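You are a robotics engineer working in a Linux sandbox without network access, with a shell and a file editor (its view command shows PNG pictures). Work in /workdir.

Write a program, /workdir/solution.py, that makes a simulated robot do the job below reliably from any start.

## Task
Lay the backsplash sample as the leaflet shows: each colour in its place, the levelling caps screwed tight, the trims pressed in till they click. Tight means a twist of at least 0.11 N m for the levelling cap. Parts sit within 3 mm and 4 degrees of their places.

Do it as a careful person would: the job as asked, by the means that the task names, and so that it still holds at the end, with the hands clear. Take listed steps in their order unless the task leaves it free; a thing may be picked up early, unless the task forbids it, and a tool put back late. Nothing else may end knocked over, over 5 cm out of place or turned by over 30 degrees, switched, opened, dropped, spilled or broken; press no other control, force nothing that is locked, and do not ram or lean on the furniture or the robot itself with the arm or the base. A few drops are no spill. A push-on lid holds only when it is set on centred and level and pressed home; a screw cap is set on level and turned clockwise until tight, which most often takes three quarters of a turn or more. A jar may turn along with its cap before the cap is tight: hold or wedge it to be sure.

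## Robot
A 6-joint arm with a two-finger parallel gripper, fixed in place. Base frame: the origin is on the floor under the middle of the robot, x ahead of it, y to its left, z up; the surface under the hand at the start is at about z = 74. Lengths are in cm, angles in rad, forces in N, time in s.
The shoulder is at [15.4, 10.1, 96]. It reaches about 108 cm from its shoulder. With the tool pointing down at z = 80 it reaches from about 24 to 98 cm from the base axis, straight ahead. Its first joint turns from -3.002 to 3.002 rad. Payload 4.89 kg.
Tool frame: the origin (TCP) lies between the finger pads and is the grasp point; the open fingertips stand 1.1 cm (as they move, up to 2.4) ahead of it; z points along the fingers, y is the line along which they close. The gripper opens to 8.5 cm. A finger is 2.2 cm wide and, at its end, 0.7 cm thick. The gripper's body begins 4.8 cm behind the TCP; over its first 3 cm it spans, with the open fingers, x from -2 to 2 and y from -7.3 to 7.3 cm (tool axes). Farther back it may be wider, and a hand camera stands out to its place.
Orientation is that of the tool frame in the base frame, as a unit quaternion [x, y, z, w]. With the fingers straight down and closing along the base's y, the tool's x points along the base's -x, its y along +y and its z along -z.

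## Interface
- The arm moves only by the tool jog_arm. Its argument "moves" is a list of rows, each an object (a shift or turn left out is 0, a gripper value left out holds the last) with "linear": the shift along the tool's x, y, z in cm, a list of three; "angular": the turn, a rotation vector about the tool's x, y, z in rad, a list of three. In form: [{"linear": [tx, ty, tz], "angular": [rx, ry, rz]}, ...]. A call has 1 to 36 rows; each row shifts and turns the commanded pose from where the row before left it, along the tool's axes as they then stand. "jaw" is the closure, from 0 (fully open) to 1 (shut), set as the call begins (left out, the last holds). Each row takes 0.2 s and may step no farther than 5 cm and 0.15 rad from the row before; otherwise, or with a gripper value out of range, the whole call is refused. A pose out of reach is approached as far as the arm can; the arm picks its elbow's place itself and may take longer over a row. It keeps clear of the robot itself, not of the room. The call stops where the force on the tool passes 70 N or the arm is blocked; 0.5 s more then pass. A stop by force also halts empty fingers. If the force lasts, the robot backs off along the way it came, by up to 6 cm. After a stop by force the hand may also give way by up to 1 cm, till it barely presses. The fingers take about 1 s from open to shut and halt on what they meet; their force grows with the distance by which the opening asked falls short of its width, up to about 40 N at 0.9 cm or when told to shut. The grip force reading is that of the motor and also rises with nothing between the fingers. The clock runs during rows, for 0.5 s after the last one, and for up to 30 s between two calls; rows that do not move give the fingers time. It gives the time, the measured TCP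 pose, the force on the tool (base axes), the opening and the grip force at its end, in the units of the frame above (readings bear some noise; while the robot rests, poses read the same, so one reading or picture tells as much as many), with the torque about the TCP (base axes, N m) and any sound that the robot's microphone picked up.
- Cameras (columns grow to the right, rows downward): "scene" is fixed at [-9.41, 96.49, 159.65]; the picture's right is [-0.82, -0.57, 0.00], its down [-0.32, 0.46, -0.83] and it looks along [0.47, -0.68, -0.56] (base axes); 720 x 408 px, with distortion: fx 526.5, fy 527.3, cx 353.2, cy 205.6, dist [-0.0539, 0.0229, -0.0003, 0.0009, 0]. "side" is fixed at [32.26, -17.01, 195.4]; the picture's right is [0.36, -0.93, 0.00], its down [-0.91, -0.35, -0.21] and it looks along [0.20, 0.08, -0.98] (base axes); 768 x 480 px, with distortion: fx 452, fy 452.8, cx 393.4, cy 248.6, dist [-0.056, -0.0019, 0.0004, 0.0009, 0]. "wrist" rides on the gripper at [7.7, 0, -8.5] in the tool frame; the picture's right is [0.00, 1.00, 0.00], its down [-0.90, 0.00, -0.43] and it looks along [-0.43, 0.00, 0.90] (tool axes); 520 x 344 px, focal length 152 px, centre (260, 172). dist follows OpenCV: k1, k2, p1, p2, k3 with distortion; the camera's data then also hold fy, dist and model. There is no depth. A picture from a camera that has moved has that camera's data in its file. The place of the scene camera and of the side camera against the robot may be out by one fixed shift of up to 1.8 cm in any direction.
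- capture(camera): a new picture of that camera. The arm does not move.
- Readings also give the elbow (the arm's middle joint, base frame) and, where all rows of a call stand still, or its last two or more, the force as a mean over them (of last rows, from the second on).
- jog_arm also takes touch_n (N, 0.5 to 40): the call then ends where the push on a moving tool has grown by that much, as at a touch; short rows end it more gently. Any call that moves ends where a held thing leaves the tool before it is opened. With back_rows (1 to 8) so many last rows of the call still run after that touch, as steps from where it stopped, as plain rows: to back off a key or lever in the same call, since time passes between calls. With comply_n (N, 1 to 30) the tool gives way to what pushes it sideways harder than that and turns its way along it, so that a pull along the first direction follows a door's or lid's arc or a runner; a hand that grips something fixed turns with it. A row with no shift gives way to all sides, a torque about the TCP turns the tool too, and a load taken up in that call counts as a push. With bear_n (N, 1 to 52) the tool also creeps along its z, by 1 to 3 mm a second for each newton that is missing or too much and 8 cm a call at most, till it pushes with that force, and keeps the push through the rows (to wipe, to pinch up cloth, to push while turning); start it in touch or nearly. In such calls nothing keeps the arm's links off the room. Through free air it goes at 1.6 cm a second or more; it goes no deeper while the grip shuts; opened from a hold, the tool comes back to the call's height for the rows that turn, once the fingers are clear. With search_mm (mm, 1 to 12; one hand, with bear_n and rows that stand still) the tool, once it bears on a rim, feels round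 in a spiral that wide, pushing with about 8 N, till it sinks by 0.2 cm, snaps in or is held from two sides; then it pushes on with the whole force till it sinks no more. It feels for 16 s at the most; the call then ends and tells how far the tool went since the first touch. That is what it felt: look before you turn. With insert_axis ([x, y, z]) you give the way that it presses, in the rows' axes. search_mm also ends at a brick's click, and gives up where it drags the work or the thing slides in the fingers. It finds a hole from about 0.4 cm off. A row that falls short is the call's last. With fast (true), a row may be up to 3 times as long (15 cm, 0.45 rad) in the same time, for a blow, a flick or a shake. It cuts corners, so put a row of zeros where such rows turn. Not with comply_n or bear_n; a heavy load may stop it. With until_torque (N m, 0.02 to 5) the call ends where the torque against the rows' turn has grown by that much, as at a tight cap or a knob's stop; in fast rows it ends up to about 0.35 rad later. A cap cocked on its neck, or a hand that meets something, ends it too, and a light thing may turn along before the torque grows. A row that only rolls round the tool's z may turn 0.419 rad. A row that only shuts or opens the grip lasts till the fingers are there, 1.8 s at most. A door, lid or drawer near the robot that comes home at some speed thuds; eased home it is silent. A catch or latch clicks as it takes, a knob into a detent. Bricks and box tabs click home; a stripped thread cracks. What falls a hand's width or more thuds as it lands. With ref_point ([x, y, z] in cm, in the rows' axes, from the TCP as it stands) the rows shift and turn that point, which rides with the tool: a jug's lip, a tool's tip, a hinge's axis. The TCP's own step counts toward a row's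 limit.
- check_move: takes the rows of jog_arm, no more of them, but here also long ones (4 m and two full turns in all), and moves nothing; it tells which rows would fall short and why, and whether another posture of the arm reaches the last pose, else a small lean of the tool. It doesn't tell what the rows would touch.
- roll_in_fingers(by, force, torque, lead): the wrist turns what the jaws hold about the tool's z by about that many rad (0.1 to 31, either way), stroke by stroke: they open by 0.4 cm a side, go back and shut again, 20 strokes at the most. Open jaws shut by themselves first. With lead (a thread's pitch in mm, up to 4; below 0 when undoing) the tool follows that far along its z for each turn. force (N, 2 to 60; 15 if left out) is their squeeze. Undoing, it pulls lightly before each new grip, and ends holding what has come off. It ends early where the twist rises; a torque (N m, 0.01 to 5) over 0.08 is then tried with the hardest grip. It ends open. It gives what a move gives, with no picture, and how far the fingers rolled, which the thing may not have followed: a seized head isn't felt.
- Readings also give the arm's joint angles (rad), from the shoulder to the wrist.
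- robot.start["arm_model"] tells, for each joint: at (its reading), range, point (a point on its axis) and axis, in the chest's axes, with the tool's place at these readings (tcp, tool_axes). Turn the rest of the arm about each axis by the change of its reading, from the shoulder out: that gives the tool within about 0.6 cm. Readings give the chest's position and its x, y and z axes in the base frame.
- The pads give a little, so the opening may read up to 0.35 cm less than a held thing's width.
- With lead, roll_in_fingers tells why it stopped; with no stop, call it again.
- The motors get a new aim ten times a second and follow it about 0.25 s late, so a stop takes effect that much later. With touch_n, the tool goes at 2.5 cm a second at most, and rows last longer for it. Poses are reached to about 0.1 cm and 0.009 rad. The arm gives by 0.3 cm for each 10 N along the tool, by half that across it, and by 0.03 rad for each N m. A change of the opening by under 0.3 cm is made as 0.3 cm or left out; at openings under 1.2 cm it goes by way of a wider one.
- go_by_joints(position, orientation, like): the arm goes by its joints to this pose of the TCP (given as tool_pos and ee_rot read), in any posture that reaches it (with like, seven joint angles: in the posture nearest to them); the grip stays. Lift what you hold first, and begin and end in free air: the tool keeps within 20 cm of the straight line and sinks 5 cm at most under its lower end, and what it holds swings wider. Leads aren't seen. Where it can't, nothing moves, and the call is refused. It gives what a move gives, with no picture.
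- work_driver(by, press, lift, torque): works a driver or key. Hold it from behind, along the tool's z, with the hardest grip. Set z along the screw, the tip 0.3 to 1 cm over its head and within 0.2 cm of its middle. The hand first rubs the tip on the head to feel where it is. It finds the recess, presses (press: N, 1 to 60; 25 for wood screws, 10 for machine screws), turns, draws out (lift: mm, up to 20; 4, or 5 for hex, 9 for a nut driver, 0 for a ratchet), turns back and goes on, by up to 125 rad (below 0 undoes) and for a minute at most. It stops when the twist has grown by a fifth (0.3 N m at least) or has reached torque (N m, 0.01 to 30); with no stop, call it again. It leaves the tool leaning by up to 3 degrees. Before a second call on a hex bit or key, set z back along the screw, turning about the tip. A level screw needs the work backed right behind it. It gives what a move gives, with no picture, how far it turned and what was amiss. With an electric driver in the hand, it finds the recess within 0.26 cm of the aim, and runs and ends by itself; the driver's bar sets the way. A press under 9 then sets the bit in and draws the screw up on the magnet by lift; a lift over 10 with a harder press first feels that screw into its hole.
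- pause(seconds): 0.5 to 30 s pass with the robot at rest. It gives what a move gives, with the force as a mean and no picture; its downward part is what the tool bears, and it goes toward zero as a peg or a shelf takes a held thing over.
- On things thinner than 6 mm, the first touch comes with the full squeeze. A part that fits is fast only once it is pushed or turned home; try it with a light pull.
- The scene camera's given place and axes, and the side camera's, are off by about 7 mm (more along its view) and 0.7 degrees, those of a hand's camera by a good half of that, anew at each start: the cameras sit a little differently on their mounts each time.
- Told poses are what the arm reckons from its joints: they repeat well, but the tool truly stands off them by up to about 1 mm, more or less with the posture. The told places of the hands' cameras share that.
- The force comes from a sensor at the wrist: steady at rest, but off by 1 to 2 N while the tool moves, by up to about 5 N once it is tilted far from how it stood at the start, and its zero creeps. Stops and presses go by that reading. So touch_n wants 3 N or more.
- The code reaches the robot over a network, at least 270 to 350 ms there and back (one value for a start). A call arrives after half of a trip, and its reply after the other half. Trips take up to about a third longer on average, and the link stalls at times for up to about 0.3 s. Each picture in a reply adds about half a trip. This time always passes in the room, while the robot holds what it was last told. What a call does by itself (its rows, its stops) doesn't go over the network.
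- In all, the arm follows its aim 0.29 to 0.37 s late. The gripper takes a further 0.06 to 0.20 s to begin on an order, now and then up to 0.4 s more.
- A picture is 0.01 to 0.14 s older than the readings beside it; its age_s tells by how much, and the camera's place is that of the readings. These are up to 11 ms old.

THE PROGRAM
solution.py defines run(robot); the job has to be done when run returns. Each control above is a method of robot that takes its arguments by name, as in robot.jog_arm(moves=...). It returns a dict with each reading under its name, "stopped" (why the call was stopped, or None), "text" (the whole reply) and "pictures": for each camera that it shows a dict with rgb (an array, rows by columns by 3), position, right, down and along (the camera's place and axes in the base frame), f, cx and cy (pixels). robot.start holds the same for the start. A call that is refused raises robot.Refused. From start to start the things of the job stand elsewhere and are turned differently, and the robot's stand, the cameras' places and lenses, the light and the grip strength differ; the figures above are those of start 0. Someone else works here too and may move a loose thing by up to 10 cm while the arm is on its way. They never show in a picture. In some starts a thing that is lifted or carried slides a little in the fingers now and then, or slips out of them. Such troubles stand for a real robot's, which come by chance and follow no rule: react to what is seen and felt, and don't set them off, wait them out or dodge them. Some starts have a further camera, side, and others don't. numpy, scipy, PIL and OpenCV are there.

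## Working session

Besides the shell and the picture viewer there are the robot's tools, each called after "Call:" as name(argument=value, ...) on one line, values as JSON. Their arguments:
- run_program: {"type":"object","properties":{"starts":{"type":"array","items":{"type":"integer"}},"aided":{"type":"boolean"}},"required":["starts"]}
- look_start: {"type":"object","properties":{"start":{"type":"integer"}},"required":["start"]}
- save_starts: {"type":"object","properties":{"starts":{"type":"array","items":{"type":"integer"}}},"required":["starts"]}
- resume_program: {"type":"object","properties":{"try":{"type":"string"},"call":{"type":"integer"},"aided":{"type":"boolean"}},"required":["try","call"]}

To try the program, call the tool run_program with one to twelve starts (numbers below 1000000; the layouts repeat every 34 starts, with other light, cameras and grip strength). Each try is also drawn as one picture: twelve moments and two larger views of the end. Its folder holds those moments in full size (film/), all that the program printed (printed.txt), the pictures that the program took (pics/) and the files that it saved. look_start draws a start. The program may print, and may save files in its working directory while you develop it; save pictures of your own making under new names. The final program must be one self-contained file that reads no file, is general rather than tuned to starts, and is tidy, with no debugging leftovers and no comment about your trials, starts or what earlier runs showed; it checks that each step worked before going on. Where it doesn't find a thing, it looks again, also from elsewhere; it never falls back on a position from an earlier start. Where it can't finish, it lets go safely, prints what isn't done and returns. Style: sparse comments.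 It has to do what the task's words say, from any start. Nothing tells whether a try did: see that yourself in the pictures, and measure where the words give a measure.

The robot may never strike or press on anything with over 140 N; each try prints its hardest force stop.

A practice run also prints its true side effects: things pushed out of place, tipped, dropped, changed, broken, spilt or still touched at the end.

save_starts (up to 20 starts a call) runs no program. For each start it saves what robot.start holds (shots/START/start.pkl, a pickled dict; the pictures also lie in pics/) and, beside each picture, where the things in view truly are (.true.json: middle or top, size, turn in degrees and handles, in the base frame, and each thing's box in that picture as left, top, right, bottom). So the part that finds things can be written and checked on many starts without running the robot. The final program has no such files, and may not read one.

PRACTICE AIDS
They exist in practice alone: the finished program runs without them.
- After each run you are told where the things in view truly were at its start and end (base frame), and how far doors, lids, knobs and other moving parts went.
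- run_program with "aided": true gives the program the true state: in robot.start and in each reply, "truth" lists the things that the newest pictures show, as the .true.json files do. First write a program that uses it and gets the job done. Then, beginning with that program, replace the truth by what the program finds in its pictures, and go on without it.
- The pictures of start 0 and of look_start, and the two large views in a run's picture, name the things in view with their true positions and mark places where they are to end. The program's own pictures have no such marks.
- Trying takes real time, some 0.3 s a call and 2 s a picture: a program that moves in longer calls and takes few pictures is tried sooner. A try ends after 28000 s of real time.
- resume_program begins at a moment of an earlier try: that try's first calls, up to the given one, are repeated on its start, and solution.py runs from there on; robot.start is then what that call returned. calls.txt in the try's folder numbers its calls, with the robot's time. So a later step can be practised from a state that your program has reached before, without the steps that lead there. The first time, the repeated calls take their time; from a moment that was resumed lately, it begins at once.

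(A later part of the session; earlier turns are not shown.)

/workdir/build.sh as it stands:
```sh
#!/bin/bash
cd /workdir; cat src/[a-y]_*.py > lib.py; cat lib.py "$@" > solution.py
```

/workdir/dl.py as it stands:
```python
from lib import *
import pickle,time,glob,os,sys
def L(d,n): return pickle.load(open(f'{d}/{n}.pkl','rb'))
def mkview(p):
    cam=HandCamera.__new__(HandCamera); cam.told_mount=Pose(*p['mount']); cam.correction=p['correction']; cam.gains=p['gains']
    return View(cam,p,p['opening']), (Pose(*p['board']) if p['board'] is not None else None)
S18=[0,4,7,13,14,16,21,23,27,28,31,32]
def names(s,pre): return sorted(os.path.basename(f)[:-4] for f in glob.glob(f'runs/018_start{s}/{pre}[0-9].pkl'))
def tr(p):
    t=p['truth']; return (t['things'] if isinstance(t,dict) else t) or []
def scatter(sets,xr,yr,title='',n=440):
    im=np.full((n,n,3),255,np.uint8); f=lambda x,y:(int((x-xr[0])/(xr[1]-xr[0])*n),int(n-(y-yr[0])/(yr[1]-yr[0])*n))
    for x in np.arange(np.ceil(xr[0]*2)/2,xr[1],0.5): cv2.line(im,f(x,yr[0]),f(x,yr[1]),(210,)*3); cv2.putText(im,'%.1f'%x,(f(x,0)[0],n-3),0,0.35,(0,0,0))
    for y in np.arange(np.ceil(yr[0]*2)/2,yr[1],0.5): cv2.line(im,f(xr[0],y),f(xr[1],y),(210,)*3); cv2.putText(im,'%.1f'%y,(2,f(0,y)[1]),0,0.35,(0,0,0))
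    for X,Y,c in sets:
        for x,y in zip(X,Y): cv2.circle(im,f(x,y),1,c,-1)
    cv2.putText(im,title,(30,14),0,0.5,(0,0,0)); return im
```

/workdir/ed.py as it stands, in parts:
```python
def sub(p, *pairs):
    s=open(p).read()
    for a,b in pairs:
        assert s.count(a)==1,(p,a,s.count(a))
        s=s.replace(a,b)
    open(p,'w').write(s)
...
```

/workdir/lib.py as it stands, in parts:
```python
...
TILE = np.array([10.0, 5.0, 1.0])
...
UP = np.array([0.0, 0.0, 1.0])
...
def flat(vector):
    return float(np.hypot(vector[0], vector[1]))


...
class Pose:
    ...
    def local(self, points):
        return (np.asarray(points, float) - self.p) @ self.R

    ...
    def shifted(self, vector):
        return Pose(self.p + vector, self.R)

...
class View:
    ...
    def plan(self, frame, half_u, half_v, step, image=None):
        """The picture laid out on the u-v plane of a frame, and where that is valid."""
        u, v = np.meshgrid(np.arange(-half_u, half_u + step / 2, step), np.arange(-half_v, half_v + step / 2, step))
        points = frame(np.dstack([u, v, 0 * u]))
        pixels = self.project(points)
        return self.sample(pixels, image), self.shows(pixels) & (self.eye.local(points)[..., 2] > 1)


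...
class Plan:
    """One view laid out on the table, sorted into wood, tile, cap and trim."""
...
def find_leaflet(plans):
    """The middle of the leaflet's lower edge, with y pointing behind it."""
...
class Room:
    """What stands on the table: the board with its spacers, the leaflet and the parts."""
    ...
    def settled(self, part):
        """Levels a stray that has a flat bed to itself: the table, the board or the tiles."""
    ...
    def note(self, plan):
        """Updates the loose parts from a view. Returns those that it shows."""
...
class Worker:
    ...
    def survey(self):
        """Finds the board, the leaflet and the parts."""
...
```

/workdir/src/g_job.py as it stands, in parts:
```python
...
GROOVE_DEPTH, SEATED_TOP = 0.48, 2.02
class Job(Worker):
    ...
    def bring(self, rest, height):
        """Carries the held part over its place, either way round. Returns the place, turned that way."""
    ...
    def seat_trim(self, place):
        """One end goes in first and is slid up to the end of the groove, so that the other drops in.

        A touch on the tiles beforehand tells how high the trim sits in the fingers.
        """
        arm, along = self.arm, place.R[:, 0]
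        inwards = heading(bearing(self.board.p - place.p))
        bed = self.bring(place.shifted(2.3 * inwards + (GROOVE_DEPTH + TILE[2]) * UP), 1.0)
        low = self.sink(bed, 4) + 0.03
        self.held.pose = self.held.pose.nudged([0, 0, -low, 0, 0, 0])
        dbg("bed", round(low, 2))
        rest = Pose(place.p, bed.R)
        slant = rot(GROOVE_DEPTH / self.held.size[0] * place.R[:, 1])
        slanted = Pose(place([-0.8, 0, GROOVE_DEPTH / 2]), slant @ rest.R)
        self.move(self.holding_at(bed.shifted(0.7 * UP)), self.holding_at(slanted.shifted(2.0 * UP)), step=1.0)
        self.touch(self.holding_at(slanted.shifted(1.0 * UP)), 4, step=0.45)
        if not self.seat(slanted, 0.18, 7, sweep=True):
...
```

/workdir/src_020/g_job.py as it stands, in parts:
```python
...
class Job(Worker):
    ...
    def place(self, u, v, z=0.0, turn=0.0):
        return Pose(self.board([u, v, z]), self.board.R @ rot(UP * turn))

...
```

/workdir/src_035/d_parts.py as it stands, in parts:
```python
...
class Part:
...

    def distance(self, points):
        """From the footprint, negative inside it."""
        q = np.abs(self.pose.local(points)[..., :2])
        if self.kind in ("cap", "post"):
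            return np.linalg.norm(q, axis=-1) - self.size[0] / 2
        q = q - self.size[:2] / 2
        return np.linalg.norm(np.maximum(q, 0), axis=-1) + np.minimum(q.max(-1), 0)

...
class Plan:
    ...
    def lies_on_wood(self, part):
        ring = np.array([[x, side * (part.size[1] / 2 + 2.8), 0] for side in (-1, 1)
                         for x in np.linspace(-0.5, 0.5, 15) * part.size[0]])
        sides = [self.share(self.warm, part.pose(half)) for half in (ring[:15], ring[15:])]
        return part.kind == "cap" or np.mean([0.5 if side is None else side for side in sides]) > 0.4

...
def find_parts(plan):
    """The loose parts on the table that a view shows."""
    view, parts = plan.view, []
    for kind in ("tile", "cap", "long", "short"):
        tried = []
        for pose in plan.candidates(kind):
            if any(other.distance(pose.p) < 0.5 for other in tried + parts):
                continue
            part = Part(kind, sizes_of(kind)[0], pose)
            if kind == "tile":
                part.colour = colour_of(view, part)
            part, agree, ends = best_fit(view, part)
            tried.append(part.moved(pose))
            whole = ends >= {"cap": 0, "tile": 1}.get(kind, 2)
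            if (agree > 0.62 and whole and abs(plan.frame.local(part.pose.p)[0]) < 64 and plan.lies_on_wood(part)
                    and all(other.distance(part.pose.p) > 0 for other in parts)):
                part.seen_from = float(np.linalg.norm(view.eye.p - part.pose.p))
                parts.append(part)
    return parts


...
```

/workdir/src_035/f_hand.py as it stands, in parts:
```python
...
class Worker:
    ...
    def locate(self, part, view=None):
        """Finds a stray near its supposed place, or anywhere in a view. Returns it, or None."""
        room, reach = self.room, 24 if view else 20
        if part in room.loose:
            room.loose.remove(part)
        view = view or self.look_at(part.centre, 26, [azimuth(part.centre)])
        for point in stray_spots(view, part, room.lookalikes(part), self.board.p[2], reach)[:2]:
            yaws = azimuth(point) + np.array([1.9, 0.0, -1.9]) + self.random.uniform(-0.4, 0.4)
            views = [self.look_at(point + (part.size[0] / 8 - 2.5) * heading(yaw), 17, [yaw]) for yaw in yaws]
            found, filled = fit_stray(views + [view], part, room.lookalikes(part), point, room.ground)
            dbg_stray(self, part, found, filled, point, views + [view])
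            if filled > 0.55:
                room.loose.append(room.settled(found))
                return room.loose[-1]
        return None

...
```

```bash
cd /workdir && cat m3.py; cat ed.py; cat sum.py; ls; ls -d runs/* 2>/dev/null | tail -5
```

```text
from dl import *
KIND={'backsplash tile':'tile','levelling cap':'cap','long trim':'long','short trim':'short'}
def draw(v,parts,k=1):
    im=cv2.resize(np.ascontiguousarray(v.raw[:270]),None,fx=k,fy=k,interpolation=cv2.INTER_CUBIC)
    for p in parts:
        px=(v.project(p.pose(silhouette(v,p)[0]))+0.5)*k-0.5
        for q in px[::2]: cv2.circle(im,tuple(np.clip(q,-999,2999).round().astype(int).tolist()),0,(255,0,255),-1)
        cv2.putText(im,(p.colour[:1] or p.kind[:1])+('L' if p.lying else '')+'%d'%(getattr(p,'agree',0)*10),tuple(np.clip(px.mean(0),-999,2999).astype(int).tolist()),0,0.4,(0,0,255))
    return im
def match(t,parts):
    c=np.array(t['centre']); k=KIND[t['name']]
    m=[p for p in parts if p.kind==k and flat(p.pose.p-c)<2.0]
    return m[0] if m else None
if __name__=='__main__':
  E={}; T0=time.time(); nv=0
  for s in (list(map(int,sys.argv[1:])) or S18):
    PL=[]; ims=[]; seen={}; fp=[]; ms=[]
    for n in names(s,'s')+names(s,'h'):
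        p=L(f'runs/018_start{s}',n); v,b=mkview(p); pl=Plan(v,b); parts=find_parts(v,b,pl); ims.append(draw(v,parts)); nv+=1; PL+=[pl]*(n[0]=='s'); used=[]
        for t in tr(p):
            if t['name'] not in KIND: continue
            m=match(t,parts); key=(KIND[t['name']],*t['centre'][:2]); seen.setdefault(key,'')
            c=np.array(t['centre']); y=np.radians(t['yaw']+(90 if 'short' in t['name'] else 0))
            if m:
                used.append(m)
                if n[0]=='s': seen[key]+=m.colour[:1] or ('L' if m.lying else 'x')
                near=n[0]=='h' and flat(c-v.tool.p)<1.5
                e=(c-m.pose.p)@rot(UP*y); E.setdefault((m.kind,'hover' if near else n[0]),[]).append((e[0],e[1],0 if m.kind=='cap' else np.degrees(wrap(y-m.pose.yaw,np.pi)),m.lying!=(t['tilt']>45),m.agree))
            elif n[0]=='h' and flat(c-v.tool.p)<10: ms.append((n,KIND[t['name']],round(flat(c-v.tool.p))))
        fp+=[(n,q.kind,q.colour,b.local(q.pose.p)[:2].round().tolist(),'%.2f'%q.agree) for q in parts if q not in used]
    sc,lf=find_leaflet(PL); print(s,'leaflet %.2f'%sc,b.local(lf.p).round(1),round(np.degrees(lf.yaw-b.yaw)),' '.join(k[0][0]+':'+x for k,x in seen.items()),'\n   FP',fp,'MISS',ms)
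    while len(ims)%3: ims.append(ims[0]*0)
    cv2.imwrite(f'v/d{s}.png',np.vstack([np.hstack(ims[i:i+3]) for i in range(0,len(ims),3)])[:,:,::-1])
  for k in sorted(E): e=np.array(E[k]); print(k,len(e),'rms',np.sqrt((e[:,:3]**2).mean(0)).round(2),'max',abs(e[:,:3]).max(0).round(2),'wrong lying',int(e[:,3].sum()),'agree',np.percentile(e[:,4],[5,50]).round(2))
  print((time.time()-T0)/nv)
def sub(p, *pairs):
    s=open(p).read()
    for a,b in pairs:
        assert s.count(a)==1,(p,a,s.count(a))
        s=s.replace(a,b)
    open(p,'w').write(s)
def between(p,a,b,new):
    s=open(p).read(); i=s.index(a); j=s.index(b,i) if b else len(s); open(p,'w').write(s[:i]+new+s[j:])
import sys,glob,re,os
def final(rows):
    want={}
    for row,cols in ((0,("white","amber","teal")),(1,("teal","white","amber")),(-1,("amber","teal","white"))):
        for c,col in zip((-1,0,1),cols): want[c,row]=col
    worst=0; wy=0; n=0; bad=[]
    C=[[float(x) for x in w[2:4]] for w in rows if 'cap' in w[1]]
    du,dv=[sum(c[i] for c in C)/4 for i in (0,1)] if len(C)==4 else (0,0)
    for w in rows:
        name=w[1]; u,v,z,yaw,tilt=[float(x) for x in w[2:7]]; u-=du; v-=dv
        if 'tile' in name:
            c,r=round(u/10.4),round(v/5.4); n+=1
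            e=max(abs(u-c*10.4),abs(v-r*5.4)); worst=max(worst,e); wy=max(wy,abs(yaw))
            if want.get((c,r),'?') not in name or abs(z-0.5)>0.12 or e>0.25: bad.append(' '.join(w[1:]))
        elif 'cap' in name:
            n+=1
            if abs(z-2.35)>0.13 or abs(abs(u)-5.2)>0.2 or abs(abs(v)-2.7)>0.2: bad.append(' '.join(w[1:]))
        elif 'trim' in name:
            n+=1
            if abs(z-0.77)>0.1: bad.append(' '.join(w[1:]))
    return 'FIN n%d e%.2f y%.1f %s'%(n,worst,wy,bad or '')
for d in sorted(glob.glob('runs/%s_start*'%sys.argv[1]),key=lambda d:int(d.split('start')[1])):
    o=[]; c=''; fin=[]; seat=None
    for l in open(d+'/log.txt'):
        w=l.split()
        if l.startswith('  c'): c=w[0]; continue
        nums=[float(x) for x in re.findall(r'-?\d+\.?\d*',l)]
        if w[0]!='seat' and seat:
            if seat[1]>0: o.append('seat-%s*%d'%(seat[0],seat[1]+1))
            seat=None
        if w[0] in('PROBLEM','LOST','END','NOTE','STRAY'): o.append(('\n ' if w[0]=='PROBLEM' else '')+c+' '+l.strip().replace('; the commanded pose is now the measured one','').replace('a move was stopped: ','')[:110])
        elif w[0]=='board' and 'None' in l: o.append('NOLEAFLET')
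        elif w[0]=='hold' and (abs(nums[0])>0.4 or abs(nums[2])>0.3 or abs(nums[4])>0.05 or nums[6]<0.5): o.append(c+' '+l.strip())
        elif w[0]=='searched': o.append('srch%.2f'%nums[0])
        elif w[0]=='seat': seat=(w[1],int(w[2]))
        elif w[0]=='track' and (max(abs(nums[0]),abs(nums[1]))>0.12 or abs(nums[2])>0.3 or nums[3]<0.6 or 0<nums[4]<0.6): o.append(c+' '+l.strip())
        elif w[0]=='top' and abs(nums[2]-1.04)>0.1: o.append(c+' '+l.strip())
        elif l.startswith('cap top') and abs(nums[0]-3.73)>0.1: o.append(c+' '+l.strip())
        elif w[0]=='roll' and 'None' not in l and 'torque asked' not in l: o.append(c+' '+l.strip()[:80])
        elif w[0]=='tile' and (nums[2]>0 or abs(nums[6])>2): o.append(c+' '+l.strip())
        elif w[0]=='pushed' and abs(nums[4])>0.2: o.append(c+' '+l.strip())
        elif w[0]=='press': o.append('P'+'/'.join(w[1:]).replace('True','T').replace('False','F'))
        elif w[0]=='bed': o.append('b'+w[1])
        elif w[0]=='slid': o.append('s'+w[1])
        elif w[0]=='rolled': o.append('R'+w[1])
        elif w[0]=='fetch': o.append('f-'+w[1]+('S' if 'True' in l else ''))
        elif w[0]=='FINAL': fin.append(w)
    print('##',d.split('_')[1],' '.join(o),final(fin) if fin else '', '|',open(d+'/printed.txt').read().strip()[-300:])
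boards.json
build.sh
dev.py
dl.py
drops.py
e1.py
e2.py
e3.py
e4.py
ed.py
geo1.py
geo2.py
h1.py
h2.py
h3.py
k1.py
k10.py
k11.py
k12.py
k13.py
k14.py
k15.py
k16.py
k2.py
k3.py
k4.py
k5.py
k6.py
k7.py
k8.py
k9.py
lf.py
lib.py
m1.py
m10.py
m2.py
m3.py
m4.py
m5.py
m6.py
m7.py
m8.py
m9.py
pics
runs
shots
show.py
solution.py
src
src_020
src_024
src_027
src_035
start0
sum.py
t1.py
t2.py
tmpd
truthlib.py
v
vis.py
x0.py
x1.py
x10.py
x2.py
x20.py
x21.py
x3.py
x4.py
x5.py
x6.py
x7.py
x8.py
x9.py
xlib.py
runs/032_start125
runs/033_start125
runs/034_start125
runs/035_start109
runs/035_start125
```

```bash
cd /workdir && cat dl.py && grep -n "PIC\|^board" runs/028_start109/log.txt | head -20; cat k15.py
```

```text
from lib import *
import pickle,time,glob,os,sys
def L(d,n): return pickle.load(open(f'{d}/{n}.pkl','rb'))
def mkview(p):
    cam=HandCamera.__new__(HandCamera); cam.told_mount=Pose(*p['mount']); cam.correction=p['correction']; cam.gains=p['gains']
    return View(cam,p,p['opening']), (Pose(*p['board']) if p['board'] is not None else None)
S18=[0,4,7,13,14,16,21,23,27,28,31,32]
def names(s,pre): return sorted(os.path.basename(f)[:-4] for f in glob.glob(f'runs/018_start{s}/{pre}[0-9].pkl'))
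def tr(p):
    t=p['truth']; return (t['things'] if isinstance(t,dict) else t) or []
def scatter(sets,xr,yr,title='',n=440):
    im=np.full((n,n,3),255,np.uint8); f=lambda x,y:(int((x-xr[0])/(xr[1]-xr[0])*n),int(n-(y-yr[0])/(yr[1]-yr[0])*n))
    for x in np.arange(np.ceil(xr[0]*2)/2,xr[1],0.5): cv2.line(im,f(x,yr[0]),f(x,yr[1]),(210,)*3); cv2.putText(im,'%.1f'%x,(f(x,0)[0],n-3),0,0.35,(0,0,0))
    for y in np.arange(np.ceil(yr[0]*2)/2,yr[1],0.5): cv2.line(im,f(xr[0],y),f(xr[1],y),(210,)*3); cv2.putText(im,'%.1f'%y,(2,f(0,y)[1]),0,0.35,(0,0,0))
    for X,Y,c in sets:
        for x,y in zip(X,Y): cv2.circle(im,f(x,y),1,c,-1)
    cv2.putText(im,title,(30,14),0,0.5,(0,0,0)); return im
3:  c2 PIC p0 _look4<find_board
5:  c4 PIC p1 _look4<find_board
7:  c6 PIC p2 _look4<find_board
9:  c8 PIC p3 _look4<find_board
11:  c10 PIC p4 _look4<find_board
13:  c12 PIC p5 _look4<find_board
15:  c14 PIC p6 _look4<find_board
18:  c17 PIC p7 _look4<look_at
20:  c19 PIC p8 _look4<look_at
22:  c21 PIC p9 _look4<look_at
24:  c23 PIC p10 _look4<look_at
26:  c25 PIC p11 _look4<look_at
28:  c27 PIC p12 _look4<look_at
30:  c29 PIC p13 _look4<look_at
32:  c31 PIC p14 _look4<look_at
33:board [67.56, 25.06, 76.01] -1.5712 leaflet [-3.2, 19.8, -2.0] ['t8', 'a8', 't5', 'a6', 't6', 'c8', 's7', 'w5', 'w4', 'c4', 'w5', 's4', 'l4', 'c4', 'c2']
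35:  c33 PIC p15 _look4<look_at
38:  c35 PIC p16 _look4<look_at
46:  c43 PIC p17 _look4<check_hold
60:  c54 PIC p18 _look4<look_at
from dl import *
from multiprocessing import Pool
def survey(d):
    P=[]
    for k in range(40):
        p=L(d,'p%d'%k)
        if 'track_board' in p['who']: break
        P.append(p)
    q=p; V=[]
    for p in P[-14:]:
        p['correction']=q['correction']; p['gains']=q['gains']; V.append(mkview(p)[0])
    return V,mkview(q)[1]
def one(d):
    V,b=survey(d); plans=[Plan(v,b) for v in V]; o=d[5:]; res=[]
    for mode in (0,1):
        if mode:
            for pl in plans: pl.warm=np.maximum(pl.warm,pl.maps['long'])
        sc,leaf=find_leaflet(plans); res.append(leaf)
        o+=' %.2f %s %.0f'%(sc,np.round(b.local(leaf.p)[:2],1).tolist(),np.degrees(wrap(leaf.yaw-b.yaw)))
    fr=level_pose(res[1].p,b.yaw); best=max(V,key=lambda v:v.plan(fr,26,5,0.5)[1].sum()-0.01*flat(v.eye.p-fr.p))
    im=np.clip(best.plan(fr,28,7,0.2)[0]*130,0,255).astype(np.uint8)[...,::-1].copy()
    for leaf,c in zip(res,((0,0,255),(0,255,0))):
        q=((fr.local(leaf([[-21,0,0],[21,0,0]]))[:,:2]+[28,7])/0.2).astype(int); cv2.line(im,tuple(q[0].tolist()),tuple(q[1].tolist()),c)
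    cv2.putText(im,d.split('start')[1],(2,12),0,0.4,(255,0,0))
    return o,im
if __name__=='__main__':
    ds=[d for d in sorted(glob.glob('runs/%s'%sys.argv[1])) if not d.endswith('026_start25')]
    with Pool(2) as P: R=P.map(one,ds)
    print(' | '.join(r[0][9:] for r in R)); ims=[r[1] for r in R]; ims+=[ims[0]*0]*(-len(ims)%4)
    cv2.imwrite('v/s.png',np.vstack([np.hstack(ims[i:i+4]) for i in range(0,len(ims),4)]))
```

```bash
cd /workdir && cat > k17.py <<'EOF'
from k15 import *
import lib
KIND={'backsplash tile':'tile','levelling cap':'cap','long trim':'long','short trim':'short'}
def one(d):
    V,b=survey(d); plans=[Plan(v,b) for v in V]; room=Room(b)
    sc,leaf=find_leaflet(plans); room.leaflet=leaf if sc>0.5 else None
    for pl in plans: room.note(pl)
    T={}
    for k in range(15):
        for t in tr(L(d,'p%d'%k)):
            if t['name'] in KIND: T[(KIND[t['name']],)+tuple(np.round(t['centre'][:2]))]=t
    miss=[(k[0],b.local(t['centre']).round()[:2].tolist()) for k,t in T.items() if not any(p.kind==k[0] and flat(p.pose.p-t['centre'])<2 for p in room.loose)]
    fp=[(p.name,b.local(p.pose.p).round()[:2].tolist(),p.sightings) for p in room.loose if not any(p.kind==k[0] and flat(p.pose.p-t['centre'])<2 for k,t in T.items())]
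    c=Counter(p.colour or p.kind for p in room.loose)
    ok=c==Counter(white=3,amber=3,teal=3,cap=4,short=2,long=1)
    return '' if ok and not miss and not fp else '%s miss %s fp %s %s\n'%(d[5:],miss,fp,dict(c))
if __name__=='__main__':
    ds=[d for a in sys.argv[1:] for d in sorted(glob.glob('runs/%s_*'%a)) if not d.endswith('026_start25')]
    with Pool(2) as P: print(len(ds),'\n'+''.join(P.map(one,ds)))
EOF
./build.sh dev.py; time python3 k17.py 025 026 027 028
```

```text
32 
026_start6 miss [('tile', [-42.0, -26.0])] fp [] {'teal': 2, 'amber': 3, 'white': 3, 'cap': 4, 'short': 2, 'long': 1}
027_start22 miss [('tile', [-33.0, -27.0])] fp [] {'amber': 3, 'teal': 2, 'white': 3, 'cap': 4, 'short': 2, 'long': 1}
028_start104 miss [('tile', [-38.0, -25.0])] fp [] {'amber': 3, 'white': 3, 'teal': 2, 'cap': 4, 'short': 2, 'long': 1}
028_start109 miss [('tile', [-37.0, -25.0])] fp [] {'teal': 3, 'amber': 2, 'cap': 4, 'short': 2, 'white': 3, 'long': 1}

real	1m54.717s
user	3m43.947s
sys	0m0.877s
```

```bash
cd /workdir && python3 - <<'EOF'
from ed import *
sub('src/d_parts.py',
("""            if (agree > 0.62 and whole and abs(plan.frame.local(part.pose.p)[0]) < 64 and plan.lies_on_wood(part)
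                    and all(other.distance(part.pose.p) > 0 for other in parts)):
""","""            plain = kind == "tile" and agree > 0.9 and ends == 2
            if (agree > 0.62 and whole and abs(plan.frame.local(part.pose.p)[0]) < 64
                    and (plain or plan.lies_on_wood(part))
                    and all(other.distance(part.pose.p) > 0 for other in parts)):
"""))
sub('src/f_hand.py',
("""            if filled > 0.55:
                room.loose.append(room.settled(found))
""","""            if filled > 0.55:
                room.loose = [other for other in room.loose if not other.coincides(found)]
                room.loose.append(room.settled(found))
"""))
sub('src/d_parts.py',
("""    def distance(self, points):
        \"\"\"From the footprint""","""    def coincides(self, other):
        offset = self.centre - other.centre
        return self.kind == other.kind and flat(offset) < 1.0 and abs(offset[2]) < 0.6

    def distance(self, points):
        \"\"\"From the footprint"""))
sub('src/g_job.py',
("""        bed = self.bring(place.shifted(2.3 * inwards + (GROOVE_DEPTH + TILE[2]) * UP), 1.0)
""","""        bed = self.bring(place.shifted(2.3 * inwards - 0.8 * along + (GROOVE_DEPTH + TILE[2]) * UP), 1.0)
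"""))
EOF
./build.sh dev.py; time python3 k17.py 025 026 027 028
```

```text
32 

real	1m49.029s
user	3m35.374s
sys	0m0.572s
```

```bash
cd /workdir && ls -d runs/02[0-8]_* | sed 's/runs\///' | tr '\n' ' '
```

```text
020_start0 020_start11 020_start13 020_start16 020_start18 020_start2 020_start23 020_start3 020_start33 020_start4 020_start7 020_start9 021_start33 022_start0 022_start1 022_start33 023_start18 023_start2 023_start21 023_start9 024_start2 024_start21 024_start25 024_start28 024_start30 024_start9 025_start2 026_start2 026_start21 026_start25 026_start28 026_start30 026_start5 026_start6 026_start9 027_start10 027_start12 027_start13 027_start17 027_start19 027_start20 027_start22 027_start24 027_start26 027_start29 027_start3 027_start8 028_start104 028_start106 028_start109 028_start113 028_start116 028_start117 028_start118 028_start120 028_start125 028_start127 028_start129 028_start133 
```

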